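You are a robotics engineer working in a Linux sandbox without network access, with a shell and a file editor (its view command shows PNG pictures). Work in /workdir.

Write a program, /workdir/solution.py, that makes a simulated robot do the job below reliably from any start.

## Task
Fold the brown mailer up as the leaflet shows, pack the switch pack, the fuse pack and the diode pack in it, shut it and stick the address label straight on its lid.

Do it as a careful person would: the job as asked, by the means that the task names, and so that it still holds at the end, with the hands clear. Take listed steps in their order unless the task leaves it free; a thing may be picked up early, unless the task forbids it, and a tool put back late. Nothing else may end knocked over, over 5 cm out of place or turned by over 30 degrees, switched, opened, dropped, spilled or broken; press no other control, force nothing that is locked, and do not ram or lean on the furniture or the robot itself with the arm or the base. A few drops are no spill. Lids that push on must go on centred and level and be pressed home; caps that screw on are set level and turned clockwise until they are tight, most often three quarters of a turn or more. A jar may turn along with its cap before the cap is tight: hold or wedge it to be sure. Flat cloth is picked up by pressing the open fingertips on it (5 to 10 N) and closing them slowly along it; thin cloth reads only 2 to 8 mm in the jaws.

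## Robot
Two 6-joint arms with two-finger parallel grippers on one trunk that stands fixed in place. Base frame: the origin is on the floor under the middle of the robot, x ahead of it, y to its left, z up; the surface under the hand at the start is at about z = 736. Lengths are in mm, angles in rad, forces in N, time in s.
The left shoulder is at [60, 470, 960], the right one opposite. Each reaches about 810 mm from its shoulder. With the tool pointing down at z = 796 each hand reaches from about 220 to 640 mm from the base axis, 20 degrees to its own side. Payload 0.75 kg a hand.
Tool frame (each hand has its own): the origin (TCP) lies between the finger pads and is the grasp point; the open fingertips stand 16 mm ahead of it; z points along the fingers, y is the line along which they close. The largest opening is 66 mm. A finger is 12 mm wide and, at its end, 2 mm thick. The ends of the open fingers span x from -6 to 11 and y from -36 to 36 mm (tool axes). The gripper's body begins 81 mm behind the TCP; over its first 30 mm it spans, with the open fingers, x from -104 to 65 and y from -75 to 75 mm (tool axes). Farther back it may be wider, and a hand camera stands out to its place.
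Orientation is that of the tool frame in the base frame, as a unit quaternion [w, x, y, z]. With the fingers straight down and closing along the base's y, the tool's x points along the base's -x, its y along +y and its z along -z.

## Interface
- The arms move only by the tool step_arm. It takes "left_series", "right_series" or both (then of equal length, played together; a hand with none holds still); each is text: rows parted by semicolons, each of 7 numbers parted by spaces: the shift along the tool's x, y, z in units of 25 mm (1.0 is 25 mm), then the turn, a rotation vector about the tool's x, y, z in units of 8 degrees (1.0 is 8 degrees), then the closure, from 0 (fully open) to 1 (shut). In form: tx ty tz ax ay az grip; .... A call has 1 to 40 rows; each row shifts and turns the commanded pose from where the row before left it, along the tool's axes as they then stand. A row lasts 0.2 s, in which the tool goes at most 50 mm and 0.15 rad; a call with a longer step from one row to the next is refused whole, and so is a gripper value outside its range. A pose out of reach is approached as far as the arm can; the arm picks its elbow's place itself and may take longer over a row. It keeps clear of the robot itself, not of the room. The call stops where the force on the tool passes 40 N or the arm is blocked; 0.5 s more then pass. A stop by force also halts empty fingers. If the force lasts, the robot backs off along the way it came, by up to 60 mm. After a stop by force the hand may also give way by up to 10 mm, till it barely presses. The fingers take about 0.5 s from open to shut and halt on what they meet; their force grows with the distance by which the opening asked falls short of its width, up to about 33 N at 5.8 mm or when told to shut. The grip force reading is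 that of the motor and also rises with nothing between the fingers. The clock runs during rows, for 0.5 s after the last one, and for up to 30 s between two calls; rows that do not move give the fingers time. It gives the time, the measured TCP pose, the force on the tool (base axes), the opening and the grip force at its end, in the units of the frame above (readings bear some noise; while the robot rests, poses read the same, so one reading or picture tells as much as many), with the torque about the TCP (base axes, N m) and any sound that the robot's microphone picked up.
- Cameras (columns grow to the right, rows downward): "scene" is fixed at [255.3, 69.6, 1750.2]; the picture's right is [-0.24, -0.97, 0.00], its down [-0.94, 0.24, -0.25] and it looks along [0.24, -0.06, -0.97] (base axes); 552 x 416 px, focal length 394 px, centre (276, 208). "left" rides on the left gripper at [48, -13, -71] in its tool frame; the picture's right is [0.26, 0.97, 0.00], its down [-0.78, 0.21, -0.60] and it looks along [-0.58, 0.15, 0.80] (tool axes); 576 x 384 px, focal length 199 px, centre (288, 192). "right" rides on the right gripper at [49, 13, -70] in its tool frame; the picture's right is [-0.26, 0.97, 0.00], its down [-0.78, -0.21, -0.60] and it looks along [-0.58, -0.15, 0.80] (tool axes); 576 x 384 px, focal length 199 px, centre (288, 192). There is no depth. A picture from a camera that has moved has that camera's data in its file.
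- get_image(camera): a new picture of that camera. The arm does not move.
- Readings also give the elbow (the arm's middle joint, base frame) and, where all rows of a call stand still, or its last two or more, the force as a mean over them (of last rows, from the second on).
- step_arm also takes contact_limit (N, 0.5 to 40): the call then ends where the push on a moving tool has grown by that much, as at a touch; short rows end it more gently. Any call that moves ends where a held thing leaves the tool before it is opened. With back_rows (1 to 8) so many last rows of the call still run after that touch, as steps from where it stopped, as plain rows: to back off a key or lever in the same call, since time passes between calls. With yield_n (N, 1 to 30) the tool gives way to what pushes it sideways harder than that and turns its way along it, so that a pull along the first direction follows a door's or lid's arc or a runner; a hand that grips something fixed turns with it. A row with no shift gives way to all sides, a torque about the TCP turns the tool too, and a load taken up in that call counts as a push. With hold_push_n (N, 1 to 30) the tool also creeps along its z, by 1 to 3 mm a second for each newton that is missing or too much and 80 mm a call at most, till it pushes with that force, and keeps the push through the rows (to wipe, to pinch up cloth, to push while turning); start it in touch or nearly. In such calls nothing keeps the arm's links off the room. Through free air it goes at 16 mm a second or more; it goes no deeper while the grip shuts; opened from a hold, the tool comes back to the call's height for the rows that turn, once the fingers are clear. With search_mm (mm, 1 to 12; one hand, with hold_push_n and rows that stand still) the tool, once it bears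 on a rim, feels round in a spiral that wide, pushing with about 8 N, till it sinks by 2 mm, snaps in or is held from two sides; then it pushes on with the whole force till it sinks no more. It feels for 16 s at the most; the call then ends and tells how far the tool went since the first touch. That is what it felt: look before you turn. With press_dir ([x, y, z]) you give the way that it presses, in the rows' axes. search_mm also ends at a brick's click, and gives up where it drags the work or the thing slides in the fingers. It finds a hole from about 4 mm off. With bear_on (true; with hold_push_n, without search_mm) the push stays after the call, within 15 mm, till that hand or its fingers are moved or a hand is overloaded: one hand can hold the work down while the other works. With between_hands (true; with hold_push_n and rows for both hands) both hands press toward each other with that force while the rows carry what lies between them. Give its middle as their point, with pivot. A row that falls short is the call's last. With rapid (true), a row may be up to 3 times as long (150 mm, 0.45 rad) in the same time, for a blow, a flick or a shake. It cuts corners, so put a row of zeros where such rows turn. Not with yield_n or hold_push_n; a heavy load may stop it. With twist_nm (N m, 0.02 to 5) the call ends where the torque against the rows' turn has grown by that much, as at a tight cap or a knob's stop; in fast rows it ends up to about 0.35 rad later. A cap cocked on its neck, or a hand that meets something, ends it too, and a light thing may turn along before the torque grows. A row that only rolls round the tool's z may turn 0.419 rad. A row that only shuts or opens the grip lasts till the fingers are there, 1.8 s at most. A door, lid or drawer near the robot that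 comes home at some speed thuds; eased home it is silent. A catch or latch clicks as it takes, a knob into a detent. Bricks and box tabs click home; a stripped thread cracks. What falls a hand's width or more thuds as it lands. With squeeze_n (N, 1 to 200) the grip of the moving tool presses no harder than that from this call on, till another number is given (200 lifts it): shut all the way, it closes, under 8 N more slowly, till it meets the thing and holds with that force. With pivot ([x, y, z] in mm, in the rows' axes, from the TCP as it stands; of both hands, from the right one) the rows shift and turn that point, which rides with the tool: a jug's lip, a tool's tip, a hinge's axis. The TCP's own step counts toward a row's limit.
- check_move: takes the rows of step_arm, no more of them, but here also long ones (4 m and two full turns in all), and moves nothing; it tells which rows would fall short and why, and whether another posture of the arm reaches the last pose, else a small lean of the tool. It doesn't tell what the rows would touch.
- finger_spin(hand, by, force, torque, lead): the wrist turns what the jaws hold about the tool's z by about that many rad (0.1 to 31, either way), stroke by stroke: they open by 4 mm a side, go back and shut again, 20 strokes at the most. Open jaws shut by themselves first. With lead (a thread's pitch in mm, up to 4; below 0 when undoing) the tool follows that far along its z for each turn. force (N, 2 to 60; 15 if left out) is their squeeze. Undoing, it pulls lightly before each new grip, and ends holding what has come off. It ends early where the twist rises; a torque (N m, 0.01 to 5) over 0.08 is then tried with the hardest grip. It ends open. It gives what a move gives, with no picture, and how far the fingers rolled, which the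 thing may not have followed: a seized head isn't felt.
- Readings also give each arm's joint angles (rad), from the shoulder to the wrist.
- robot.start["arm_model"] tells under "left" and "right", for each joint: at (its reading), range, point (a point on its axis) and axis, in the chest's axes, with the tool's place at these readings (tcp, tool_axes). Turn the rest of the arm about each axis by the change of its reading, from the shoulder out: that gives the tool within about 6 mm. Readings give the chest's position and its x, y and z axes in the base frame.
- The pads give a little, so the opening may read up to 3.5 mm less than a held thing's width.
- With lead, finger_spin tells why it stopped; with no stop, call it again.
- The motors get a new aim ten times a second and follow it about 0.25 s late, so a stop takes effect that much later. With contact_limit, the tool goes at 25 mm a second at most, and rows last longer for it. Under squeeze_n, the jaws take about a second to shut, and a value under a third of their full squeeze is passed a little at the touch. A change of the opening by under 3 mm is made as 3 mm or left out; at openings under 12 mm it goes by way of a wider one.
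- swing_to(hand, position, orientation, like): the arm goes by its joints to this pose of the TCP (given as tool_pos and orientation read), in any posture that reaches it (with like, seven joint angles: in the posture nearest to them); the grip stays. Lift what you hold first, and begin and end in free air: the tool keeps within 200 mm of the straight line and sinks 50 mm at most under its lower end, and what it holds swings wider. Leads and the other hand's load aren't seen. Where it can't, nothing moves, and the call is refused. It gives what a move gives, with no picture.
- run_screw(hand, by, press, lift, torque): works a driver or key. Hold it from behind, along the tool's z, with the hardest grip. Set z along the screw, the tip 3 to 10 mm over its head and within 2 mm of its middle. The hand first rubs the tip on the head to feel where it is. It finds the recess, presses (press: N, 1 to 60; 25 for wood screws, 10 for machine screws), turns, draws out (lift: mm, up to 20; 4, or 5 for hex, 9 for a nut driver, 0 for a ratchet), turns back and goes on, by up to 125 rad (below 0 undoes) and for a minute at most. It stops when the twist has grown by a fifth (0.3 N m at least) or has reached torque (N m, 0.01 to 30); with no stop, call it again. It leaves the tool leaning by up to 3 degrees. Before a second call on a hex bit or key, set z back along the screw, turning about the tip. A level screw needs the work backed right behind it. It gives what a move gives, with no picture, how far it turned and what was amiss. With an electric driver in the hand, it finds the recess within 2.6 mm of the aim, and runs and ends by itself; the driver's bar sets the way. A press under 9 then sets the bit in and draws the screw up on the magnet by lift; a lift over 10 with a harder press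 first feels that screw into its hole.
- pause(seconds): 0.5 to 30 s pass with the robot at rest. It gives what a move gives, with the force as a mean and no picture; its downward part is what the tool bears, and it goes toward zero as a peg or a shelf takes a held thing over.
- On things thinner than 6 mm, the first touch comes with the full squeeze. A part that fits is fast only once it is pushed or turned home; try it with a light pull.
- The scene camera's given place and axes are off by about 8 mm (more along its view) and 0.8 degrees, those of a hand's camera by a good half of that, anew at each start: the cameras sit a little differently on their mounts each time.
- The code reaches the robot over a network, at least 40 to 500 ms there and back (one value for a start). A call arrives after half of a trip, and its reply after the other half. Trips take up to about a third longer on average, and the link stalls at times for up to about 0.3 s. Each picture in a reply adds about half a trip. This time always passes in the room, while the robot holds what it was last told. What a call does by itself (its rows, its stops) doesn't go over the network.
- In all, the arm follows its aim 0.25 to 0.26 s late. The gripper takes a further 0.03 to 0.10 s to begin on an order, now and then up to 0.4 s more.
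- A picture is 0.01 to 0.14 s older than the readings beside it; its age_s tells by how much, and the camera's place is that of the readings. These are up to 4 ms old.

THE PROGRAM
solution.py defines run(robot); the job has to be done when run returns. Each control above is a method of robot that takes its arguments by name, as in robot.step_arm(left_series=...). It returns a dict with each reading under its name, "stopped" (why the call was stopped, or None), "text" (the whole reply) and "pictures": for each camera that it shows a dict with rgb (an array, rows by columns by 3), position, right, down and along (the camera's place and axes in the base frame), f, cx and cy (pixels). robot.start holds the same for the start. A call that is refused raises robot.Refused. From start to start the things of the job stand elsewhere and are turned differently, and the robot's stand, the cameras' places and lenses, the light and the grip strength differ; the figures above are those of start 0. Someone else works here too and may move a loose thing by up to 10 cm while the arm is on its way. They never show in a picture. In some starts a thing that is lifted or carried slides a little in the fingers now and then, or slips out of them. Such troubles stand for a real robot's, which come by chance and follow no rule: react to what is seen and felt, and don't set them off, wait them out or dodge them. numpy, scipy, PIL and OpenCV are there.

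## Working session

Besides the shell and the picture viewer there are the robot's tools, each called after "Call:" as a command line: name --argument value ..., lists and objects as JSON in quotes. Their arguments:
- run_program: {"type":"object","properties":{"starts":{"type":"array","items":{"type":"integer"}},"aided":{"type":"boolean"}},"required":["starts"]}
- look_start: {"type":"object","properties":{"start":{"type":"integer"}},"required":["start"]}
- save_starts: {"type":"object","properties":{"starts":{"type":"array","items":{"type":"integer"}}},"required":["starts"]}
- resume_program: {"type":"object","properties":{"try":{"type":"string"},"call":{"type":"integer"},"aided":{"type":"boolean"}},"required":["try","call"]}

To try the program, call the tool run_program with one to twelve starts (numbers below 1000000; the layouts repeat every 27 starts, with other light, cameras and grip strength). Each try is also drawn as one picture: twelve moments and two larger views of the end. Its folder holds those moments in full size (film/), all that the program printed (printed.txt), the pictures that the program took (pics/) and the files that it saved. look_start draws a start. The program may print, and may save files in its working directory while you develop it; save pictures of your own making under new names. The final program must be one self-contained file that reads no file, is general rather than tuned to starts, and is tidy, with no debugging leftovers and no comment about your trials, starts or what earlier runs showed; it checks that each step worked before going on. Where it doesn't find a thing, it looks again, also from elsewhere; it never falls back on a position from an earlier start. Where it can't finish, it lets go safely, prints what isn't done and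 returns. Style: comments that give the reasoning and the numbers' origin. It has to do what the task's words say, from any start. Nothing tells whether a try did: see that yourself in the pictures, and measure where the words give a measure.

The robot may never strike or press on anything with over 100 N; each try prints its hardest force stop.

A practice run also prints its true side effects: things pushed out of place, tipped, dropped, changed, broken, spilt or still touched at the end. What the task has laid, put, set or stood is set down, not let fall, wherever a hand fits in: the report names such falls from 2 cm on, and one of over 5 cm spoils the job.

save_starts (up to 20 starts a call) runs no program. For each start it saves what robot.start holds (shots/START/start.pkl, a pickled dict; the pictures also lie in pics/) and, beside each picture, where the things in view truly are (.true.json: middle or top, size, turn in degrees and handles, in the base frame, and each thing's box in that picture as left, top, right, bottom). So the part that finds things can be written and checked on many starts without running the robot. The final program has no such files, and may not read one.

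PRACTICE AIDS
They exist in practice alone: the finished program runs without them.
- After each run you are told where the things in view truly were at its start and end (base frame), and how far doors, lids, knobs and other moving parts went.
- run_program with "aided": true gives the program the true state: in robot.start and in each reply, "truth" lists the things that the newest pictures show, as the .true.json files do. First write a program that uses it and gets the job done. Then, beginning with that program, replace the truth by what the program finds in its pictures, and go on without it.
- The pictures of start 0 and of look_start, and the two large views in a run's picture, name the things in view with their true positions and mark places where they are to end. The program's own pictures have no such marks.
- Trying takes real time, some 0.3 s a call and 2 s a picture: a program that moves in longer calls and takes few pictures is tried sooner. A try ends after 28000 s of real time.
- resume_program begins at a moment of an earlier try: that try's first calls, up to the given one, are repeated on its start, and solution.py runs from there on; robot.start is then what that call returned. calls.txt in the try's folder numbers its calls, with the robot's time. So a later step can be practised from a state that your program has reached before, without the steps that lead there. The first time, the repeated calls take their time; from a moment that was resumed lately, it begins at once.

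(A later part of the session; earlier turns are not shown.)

```bash
cd /workdir; ls; cat dev/base.py
```

```text
dev
pics
runs
shots
solution.py
start0
tru.py
v
import numpy as np, pickle
from scipy.spatial.transform import Rotation as Rot
np.set_printoptions(suppress=True,linewidth=200,precision=1)
def q2R(q): return Rot.from_quat([q[1],q[2],q[3],q[0]]).as_matrix()
def rv(v): return Rot.from_rotvec(v).as_matrix()
def logR(R): return Rot.from_matrix(R).as_rotvec()
def unit(v): v=np.asarray(v,float); return v/np.linalg.norm(v)
def Rz(a): return rv([0,0,np.radians(a)])
def Rx(a): return rv([np.radians(a),0,0])
def Ry(a): return rv([0,np.radians(a),0])
DOWN=np.diag([-1.,1,-1])
def frame(z,x):
    z=unit(z); x=unit(np.asarray(x,float)-z*(z@x)); return np.c_[x,np.cross(z,x),z]
class Bot:
    def __init__(s,robot):
        s.r=robot; s.last=robot.start; s.log=[]; s.n=0; s.arms=[]
        s.cmd={h:s.pose(h) for h in('left','right')}
        s.grip={h:float(np.clip(1-s.last[h+'_gripper_width']/66,0,1)) for h in s.cmd}
    def pose(s,h): return np.array(s.last[h+'_tool_pos']),q2R(s.last[h+'_orientation'])
    def play(s,paths,**kw):
        n=max(len(p) for p in paths.values()); new={h:[] for h in paths}
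        for i in range(n):
            A={h:(new[h][-1][:2] if new[h] else s.cmd[h]) for h in paths}; B={h:p[min(i,len(p)-1)] for h,p in paths.items()}
            k=max(int(max(np.linalg.norm(A[h][0]-B[h][0])/49,np.linalg.norm(logR(A[h][1].T@B[h][1]))/.148))+1 for h in paths)
            for h in paths: new[h]+=[(A[h][0]+(B[h][0]-A[h][0])*j/k,A[h][1]@rv(logR(A[h][1].T@B[h][1])*j/k),B[h][2]) for j in range(1,k+1)]
        paths=new; n=max(len(p) for p in paths.values())
        for a in range(0,n,40):
            args={}
            for h,path in paths.items():
                rows=[]
                for i in range(a,min(n,a+40)):
                    p,R,g=path[min(i,len(path)-1)]; p0,R0=s.cmd[h]
                    rows.append(' '.join('%.5f'%v for v in np.r_[R0.T@(p-p0)/25,np.degrees(logR(R0.T@R))/8,g]))
                    s.cmd[h]=(np.array(p,float),R); s.grip[h]=g
                args[h+'_series']=';'.join(rows)
            s.last=s.r.step_arm(**args,**kw); s.n+=1
            s.log.append(dict(n=s.n,cmd=dict(s.cmd),read={k:v for k,v in s.last.items()}))
            if s.last['stopped']:
                print('STOP',s.n,s.last['stopped'][:110])
                for h in s.cmd: s.cmd[h]=s.pose(h)
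                for a in s.arms: a.q=a.read(); a.dir*=0
                return False
            for l in s.last['text'].split('\n'):
                if 'sound' in l or 'heard' in l or 'short' in l: print('  >>',s.n,l[:150])
        return True
    def line(s,h,p=None,R=None,g=None,v=25,w=0.12,start=None,settle=0):
        p0,R0=start[:2] if start else s.cmd[h]
        p=p0 if p is None else np.asarray(p,float); R=R0 if R is None else R
        g=(start[2] if start else s.grip[h]) if g is None else g
        d=logR(R0.T@R); n=int(max(1,np.ceil(np.linalg.norm(p-p0)/v),np.ceil(np.linalg.norm(d)/w)))
        return [(p0+(p-p0)*i/n,R0@rv(d*i/n),g) for i in range(1,n+1)]+[(p,R,g)]*settle
    def go(s,h,p=None,R=None,g=None,v=25,w=0.12,settle=2,**kw): return s.play({h:s.line(h,p,R,g,v,w,settle=settle)},**kw)
    def look(s,c):
        r=s.r.get_image(camera=c); s.n+=1
        s.log.append(dict(n=s.n,cam=c,pic=r['pictures'][c],truth=r.get('truth'),cmd=dict(s.cmd),read={k:v for k,v in s.last.items() if k not in('pictures','truth')}))
        s.truth={t['name']:t for t in r.get('truth') or []}
        return r['pictures'][c]
    def save(s): pickle.dump(s.log,open('log.pkl','wb'))
L1,L2,L3=305.85,300.0,199.7
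SH={'left':np.array([60,470,960.]),'right':np.array([60,-470,960.])}
def rz(a): c,s=np.cos(a),np.sin(a); return np.array([[c,-s,0],[s,c,0],[0,0,1]])
def ry(a): c,s=np.cos(a),np.sin(a); return np.array([[c,0,s],[0,1,0],[-s,0,c]])
def fk(h,q,full=False):
    R0=rz(q[0]); R1=R0@ry(q[1]); e=SH[h]+L1*R1[:,2]; R2=R1@ry(q[2]); w=e+L2*R2[:,2]
    R3=R2@rz(q[3]); R4=R3@ry(q[4]); R=R4@rz(q[5]); p=w+L3*R[:,2]
    if full: return p,R,[SH[h],SH[h],e,w,w,w],[R0[:,2],R0[:,1],R0[:,1],R2[:,2],R3[:,1],R[:,2]]
    return p,R
def ik(h,p,R):
    w=p-L3*R[:,2]-SH[h]; d=np.linalg.norm(w); c=(d*d-L1*L1-L2*L2)/(2*L1*L2)
    if abs(c)>1: return None
    a1=np.arctan2(w[1],w[0]); a3=np.arccos(c); a2=np.arctan2(np.hypot(*w[:2]),w[2])-np.arctan2(L2*np.sin(a3),L1+L2*c)
    M=(rz(a1)@ry(a2+a3)).T@R
    return np.array([a1,a2,a3,np.arctan2(M[1,2],M[0,2]),np.arccos(np.clip(M[2,2],-1,1)),np.arctan2(M[2,1],-M[2,0])])
def jline(b,h,q1,g=None,settle=2):
    q0=ik(h,*b.cmd[h]); g=b.grip[h] if g is None else g
    for n in range(1,200):
        P=[fk(h,q0+(q1-q0)*i/n) for i in range(n+1)]
        if all(np.linalg.norm(a[0]-c[0])<35 and np.linalg.norm(logR(a[1].T@c[1]))<.14 for a,c in zip(P,P[1:])): break
    return [(p,R,g) for p,R in P[1:]+P[-1:]*settle]
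```

```bash
cd /workdir; cat dev/mot.py; cat solution.py; cat tru.py; ls dev runs
```

```text
from base import *
TIP=np.array([3.7,0,15.5])
def wrap(a): return (a+np.pi)%(2*np.pi)-np.pi
def ikn(h,p,R,near):
    q=ik(h,p,R)
    if q is None: return None
    C=[q,q*[1,1,1,1,-1,1]+[0,0,0,np.pi,0,np.pi]]
    C=[near+wrap(c-near) for c in C]
    return min(C,key=lambda c:abs(c-near).sum())
KP=np.array([170,250,230,70,150,25.]); LAG=np.array([[-2,-26,-6,-2,-3,-2],[2,10,6,2,3,2]])*1e-3
class Arm:
    def __init__(s,b,h,x=None):
        b.arms.append(s); s.b=b; s.h=h; s.x=np.zeros(24) if x is None else x
        s.q=s.read(); s.dir=np.zeros(6); s.g=b.grip[h]; s.F=np.zeros(3); s.at=TIP
        s.lag=np.array([[-2,-26,-6,-2,-3,-2],[2,10,6,2,3,2]])*1e-3
    def read(s):
        j=np.array(s.b.last[s.h+'_joint angles']); m=1 if s.h=='right' else -1
        q=np.array([m*j[0],j[1]+.19596,j[3]-.19596,m*j[4],j[5],m*j[6]])
        k=ikn(s.h,*s.b.pose(s.h),q)
        return q if k is None or abs(k-q).max()>.01 else (q+k)/2
    def pose(s,q=None):
        q=s.read() if q is None else q
        p,R=fk(s.h,q+s.x[:6]); B=rv(s.x[12:15]); return B@(p-SH[s.h])+SH[s.h]+s.x[15:18]*300,B@R
    def tip(s,at=TIP): p,R=s.pose(); return p+R@at
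    def solve(s,p,R,near):
        B=rv(s.x[12:15]); q=ikn(s.h,B.T@(p-SH[s.h]-s.x[15:18]*300)+SH[s.h],B.T@R,near+s.x[:6])
        if q is None: raise RuntimeError(f'{s.h} unreachable {p}')
        return q-s.x[:6]
    def line(s,way,at=TIP,v=20,w=.1,q=None):
        """way: list of (point,R[,g]); point 'at' of the tool follows straight lines"""
        q=s.q if q is None else q; g=s.g; out=[]
        p0,R0=s.pose(q); p0=p0+R0@at
        for wp in way:
            p1=p0 if wp[0] is None else np.asarray(wp[0],float); R1=R0 if len(wp)<2 or wp[1] is None else wp[1]; g=wp[2] if len(wp)>2 else g
            d=logR(R0.T@R1); n=int(max(1,np.ceil(np.linalg.norm(p1-p0)/v),np.ceil(np.linalg.norm(d)/w)))
            for i in range(1,n+1):
                R=R0@rv(d*i/n); q=s.solve(p0+(p1-p0)*i/n-R@at,R,q); out.append((q,g))
            p0,R0=p1,R1
        return out
    def joint(s,p,R,g=None,at=TIP):
        q1=s.solve(np.asarray(p,float)-R@at,R,s.q); C=[wrap(q1),wrap((q1+s.x[:6])*[1,1,1,1,-1,1]+[0,0,0,np.pi,0,np.pi]-s.x[:6])]
        q1=min(C,key=lambda c:abs(c-s.q).max()+10*(max(abs(c[3]),abs(c[5]))>2.9)+2*(c[4]*s.q[4]<0))
        return s.toq(q1,g)
    def toq(s,q1,g=None):
        for n in range(1,300):
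            P=[fk(s.h,s.q+(q1-s.q)*i/n) for i in range(n+1)]
            if all(np.linalg.norm(a[0]-c[0])<28 and np.linalg.norm(logR(a[1].T@c[1]))<.11 for a,c in zip(P,P[1:])) and abs(q1-s.q).max()/n<.2: break
        return [(s.q+(q1-s.q)*i/n,s.g if g is None else g) for i in range(1,n+1)]
    def rows(s,path):
        out=[]
        for q,g in path:
            if max(abs(q[3]),abs(q[5]))>3.02 or not -1.8<q[4]<2.15 or q[1]>1.39 or q[2]>2.88: raise RuntimeError(f'{s.h} joint limit {q}')
            s.dir=np.clip(s.dir+(q-s.q)/.001,-1,1); s.q=q; s.g=g
            p,R,P,A=fk(s.h,q,True); t=p+R@s.at; ff=np.array([a@np.cross(t-o,s.F) for o,a in zip(P,A)])/1000/KP
            out.append(fk(s.h,q+ff+s.lag.mean(0)+s.dir*(s.lag[1]-s.lag[0])/2)+(g,))
        return out
    def run(s,path,hold=1,**kw):
        return s.b.play({s.h:s.rows(path+path[-1:]*hold)},**kw)
    def learn(s):
        m=s.read(); e=ikn(s.h,*s.b.cmd[s.h],m)-m
        if abs(m[4])<.25: e[[3,5]]=0
        for j in range(6):
            if abs(s.dir[j])>.9: k=int(s.dir[j]>0); s.lag[k,j]=np.clip(e[j],LAG[k,j]-.016,LAG[k,j]+.016)
    def settle(s,tol=.8,at=TIP,n=4):
        goal=s.q; p,R=s.pose(goal); t=p+R@at
        for i in range(n):
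            s.learn(); err=s.tip(at)-t
            if np.linalg.norm(err)<tol: break
            m=s.read(); s.q=np.where(abs(goal-m)>[.0012,.0012,.0015,.006,.004,.01],m,goal); s.run([(goal,s.g)])
        return s.tip(at)-t
    def go(s,*way,at=TIP,v=20,w=.1,hold=1,**kw): return s.run(s.line(way,at,v,w),hold,**kw)
SHORT={'front wall':'F','back wall':'B','right front ear':'RFe','right back ear':'RBe','left front ear':'LFe','left back ear':'LBe','right outer wall':'Ro','right wall top':'Rt','right inner wall':'Ri','left outer wall':'Lo','left wall top':'Lt','left inner wall':'Li','lid':'lid','right lid wing':'Rw','left lid wing':'Lw','tuck flap':'tuck'}
def tstr(T):
    T={t['name']:t for t in T} if isinstance(T,list) else T; m=T.get('brown mailer')
    return (f"M{[int(v) for v in m['centre']]}/{m['yaw']:.0f}/{m['tilt']:.0f} " if m else '')+' '.join(f"{v}{T['brown mailer '+k]['now']:.0f}" for k,v in SHORT.items() if 'brown mailer '+k in T)

class Exp:
    def __init__(s,robot,st=7,dz=(3.9,2.8)):
        s.b=b=Bot(robot); CAL=pickle.load(open('/workdir/dev/cal4.pkl','rb'))
        s.L,s.R=[Arm(b,h,CAL[st,h][0]) for h in('left','right')]; s.L.x[17]-=dz[0]/300; s.R.x[17]-=dz[1]/300
        s.Rm=Rz(-96); s.pm=np.array([351,-141,740.5]); s.T={}
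    def M(s,*p): return s.pm+s.Rm@np.array(p,float)
    def inv(s,p): return s.Rm.T@(p-s.pm)
    def upd(s,cam='scene'):
        s.b.look(cam); m=s.b.truth['brown mailer']; s.pm[:2]=m['centre'][:2]; s.Rm=Rz(m['yaw'])
    def rep(s,t,a=None,at=TIP,cam=None,only=None):
        b=s.b; a=a or s.R
        if cam: b.look(cam)
        w=tstr(b.truth if cam else b.last['truth']).replace(', ',',').split()
        print(b.n,t,s.inv(a.tip(at)),np.round(s.Rm.T@b.last[a.h+'_wrist_force']).astype(int),*[v for v in w if v[0]=='M' or not v.endswith(('-0','F0','B0','e0','o0','t0','i0','d0','w0','k0'))])
import sys; sys.path.insert(0,'/workdir/dev')
from mot import *
def run(robot):
    e=Exp(robot); b,L,R,M,rep=e.b,e.L,e.R,e.M,e.rep
    try:
        L.run(L.joint([330,330,1000],DOWN))
        for (x,y,a),tw,d,N in(((0,0,0),-25,(0,0),5),((0,0,0),0,(40,-40),5),((115,0,90),-20,(0,0),5),((0,83,0),20,(0,0),5),((0,51.5,90),-20,(0,0),5),((100,53,90),20,(0,0),5),((0,0,0),-25,(0,0),12)):
            Rs=e.Rm@Rz(90+a)@DOWN; y0=np.degrees(logR(e.Rm)[2]); p0=M(x,y,0)
            R.run(R.joint(M(x,y,50),Rs,0)); R.go((M(x,y,12),)); R.settle()
            R.go((M(x,y,3),),v=4); R.F=np.array([0,0,-N]); R.go((None,)); rep('on')
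            R.go((M(x,y,3)+np.r_[d,0],Rz(tw)@Rs),v=5,w=.04,hold=3); rep('tw'); print(np.degrees(logR(R.pose()[1]@Rs.T)))
            R.F*=0; R.go((R.tip()+[0,0,60],),v=10); e.upd('right'); print((x,y,a),tw,d,N,'->',np.degrees(logR(e.Rm)[2])-y0,M(x,y,0)-p0)
    finally: b.save()
import json,pickle,numpy as np
def truth(s):
    T={}
    for c in ['scene','right','left']:
        for t in json.load(open(f'shots/{s}/pics/000_{c}.true.json'))['things']:
            T[t['name']]=t
    return T
if __name__=='__main__':
    names={}
    for s in range(27):
        T=truth(s); st=pickle.load(open(f'shots/{s}/start.pkl','rb'))
        f=lambda n: (f"{T[n]['centre'][0]:.0f},{T[n]['centre'][1]:.0f},{T[n]['centre'][2]:.0f}/{T[n]['yaw']:.0f}" if n in T else '-')
        print(s,f('brown mailer'),T['brown mailer']['size'],'|',f('switch pack'),f('fuse pack'),f('diode pack'),'|',f('address label'),st['pictures']['scene']['position'].round(),st['pictures']['scene']['f'])
        m=T['brown mailer']; a=np.radians(m['yaw']); R=np.array([[np.cos(a),np.sin(a),0],[-np.sin(a),np.cos(a),0],[0,0,1]]); c=np.array(m['centre'])
        for n,t in T.items():
            if 'pivot' in t:
                names.setdefault(n,[]).append(np.r_[R@(t['centre']-c),R@(t['pivot']-c),R@t['axis'],R@(t['handles'][0]-c) if 'handles' in t else [0,0,0],t['shut_open'],t['now']])
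            else: names.setdefault(n,[]).append(np.r_[t['size']])
    np.set_printoptions(suppress=True,linewidth=200)
    for n,v in names.items(): print(n,len(v),np.mean(v,0).round(1),np.std(v,0).max().round(1))
dev:
__pycache__
base.py
cal1.pkl
cal1.py
cal2.py
cal3.py
cal4.pkl
cal4.py
cal5.py
half.npy
mot.py
rect0.py
rect1.py
sheet.py

runs:
003_start7
004_start7
005_start2
005_start7
006_start7
007_start7
008_start7
009_start7
010_start7
012_start7
```

View /workdir/start0/pics/000_scene.png

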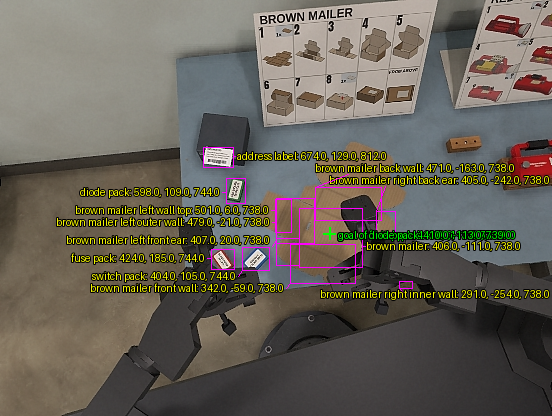

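```bash
cd /workdir; ls v pics runs/012_start7 shots/7 shots/7/pics; cat shots/7/pics/000_scene.true.json | python3 -c "
import json,sys
d=json.load(sys.stdin)
for k,v in d.items():
    if k!='things': print(k,v)
for t in d['things']: print(t)
"
```

```text
pics:

runs/012_start7:
calls.txt
film
film.png
log.pkl
pics
printed.txt
solution.py

shots/7:
pics
start.pkl

shots/7/pics:
000_left.json
000_left.png
000_left.true.json
000_right.json
000_right.png
000_right.true.json
000_scene.json
000_scene.png
000_scene.true.json

v:
all0.png
all1.png
all2.png
leaf.png
rect.png
rect_raw.png
s.png
s2.png
time_s 0.0
{'name': 'brown mailer', 'centre': [351.0, -141.0, 742.0], 'size': [166.0, 103.0, 3.0], 'yaw': -96.0, 'tilt': 0, 'foot_top_z': [741.0, 744.0], 'box': [281, 188, 348, 235]}
{'name': 'switch pack', 'centre': [277.0, 38.0, 749.0], 'size': [56.0, 40.0, 16.0], 'yaw': -58.0, 'tilt': 0, 'foot_top_z': [741.0, 757.0], 'box': [245, 242, 270, 268]}
{'name': 'brown mailer inside', 'top': [355.0, -141.0, 744.0], 'size': [122.0, 76.0], 'yaw': -96.0}
{'name': 'fuse pack', 'centre': [323.0, 204.0, 749.0], 'size': [52.0, 32.0, 16.0], 'yaw': -1.0, 'tilt': 0, 'foot_top_z': [741.0, 757.0], 'box': [184, 245, 200, 264]}
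{'name': 'diode pack', 'centre': [436.0, 105.0, 749.0], 'size': [58.0, 36.0, 16.0], 'yaw': -26.0, 'tilt': 0, 'foot_top_z': [741.0, 757.0], 'box': [210, 192, 228, 216]}
{'name': 'address label', 'centre': [576.0, 47.0, 816.0], 'size': [70.0, 46.0, 0.0], 'yaw': -91.0, 'tilt': 0, 'foot_top_z': [816.0, 817.0], 'box': [209, 131, 239, 153]}
{'name': 'brown mailer right outer wall', 'centre': [339.0, -255.0, 742.0], 'moves': 'turns', 'axis': [-0.99, 0.1, 0.0], 'pivot': [343.0, -224.0, 742.0], 'now': -0.0, 'shut_open': [90.0, 0.0], 'box': [341, 184, 371, 225]}
{'name': 'brown mailer right back ear', 'centre': [422.0, -252.0, 742.0], 'handles': [[416.0, -268.0, 742.0]], 'moves': 'turns', 'axis': [-0.99, 0.1, 0.0], 'pivot': [426.0, -229.0, 742.0], 'now': 0.0, 'shut_open': [90.0, 0.0], 'box': [338, 170, 356, 187]}
{'name': 'brown mailer right wall top', 'centre': [336.0, -290.0, 742.0], 'moves': 'turns', 'axis': [-0.99, 0.1, 0.0], 'pivot': [336.0, -287.0, 742.0], 'now': -0.0, 'shut_open': [90.0, 0.0], 'box': [364, 187, 373, 220]}
{'name': 'brown mailer back wall', 'centre': [434.0, -150.0, 742.0], 'moves': 'turns', 'axis': [-0.1, -0.99, 0.0], 'pivot': [403.0, -146.0, 742.0], 'now': -0.0, 'shut_open': [90.0, 0.0], 'box': [278, 167, 340, 197]}
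{'name': 'brown mailer right front ear', 'centre': [259.0, -234.0, 742.0], 'handles': [[261.0, -252.0, 742.0]], 'moves': 'turns', 'axis': [-0.99, 0.1, 0.0], 'pivot': [260.0, -212.0, 742.0], 'now': -0.0, 'shut_open': [90.0, 0.0], 'box': [347, 224, 367, 247]}
{'name': 'brown mailer front wall', 'centre': [269.0, -132.0, 742.0], 'moves': 'turns', 'axis': [0.1, 0.99, 0.0], 'pivot': [300.0, -136.0, 742.0], 'now': 0.0, 'shut_open': [90.0, 0.0], 'box': [288, 225, 351, 257]}
{'name': 'brown mailer right inner wall', 'centre': [332.0, -324.0, 742.0], 'handles': [[330.0, -347.0, 742.0]], 'moves': 'turns', 'axis': [-0.99, 0.1, 0.0], 'pivot': [335.0, -293.0, 742.0], 'now': -0.0, 'shut_open': [90.0, 0.0], 'box': [367, 183, 395, 220]}
{'name': 'brown mailer left inner wall', 'centre': [371.0, 42.0, 742.0], 'handles': [[373.0, 65.0, 742.0]], 'moves': 'turns', 'axis': [0.99, -0.1, 0.0], 'pivot': [367.0, 11.0, 742.0], 'now': -0.0, 'shut_open': [90.0, 0.0], 'box': [234, 202, 261, 240]}
{'name': 'brown mailer right lid wing', 'centre': [505.0, -253.0, 742.0], 'handles': [[512.0, -277.0, 742.0]], 'moves': 'turns', 'axis': [-0.99, 0.1, 0.0], 'pivot': [506.0, -230.0, 742.0], 'now': 0.0, 'shut_open': [90.0, 0.0], 'box': [327, 136, 348, 152]}
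{'name': 'brown mailer lid', 'centre': [515.0, -158.0, 742.0], 'moves': 'turns', 'axis': [-0.1, -0.99, 0.0], 'pivot': [465.0, -153.0, 742.0], 'now': -0.0, 'shut_open': [90.0, 0.0], 'box': [275, 133, 330, 175]}
```

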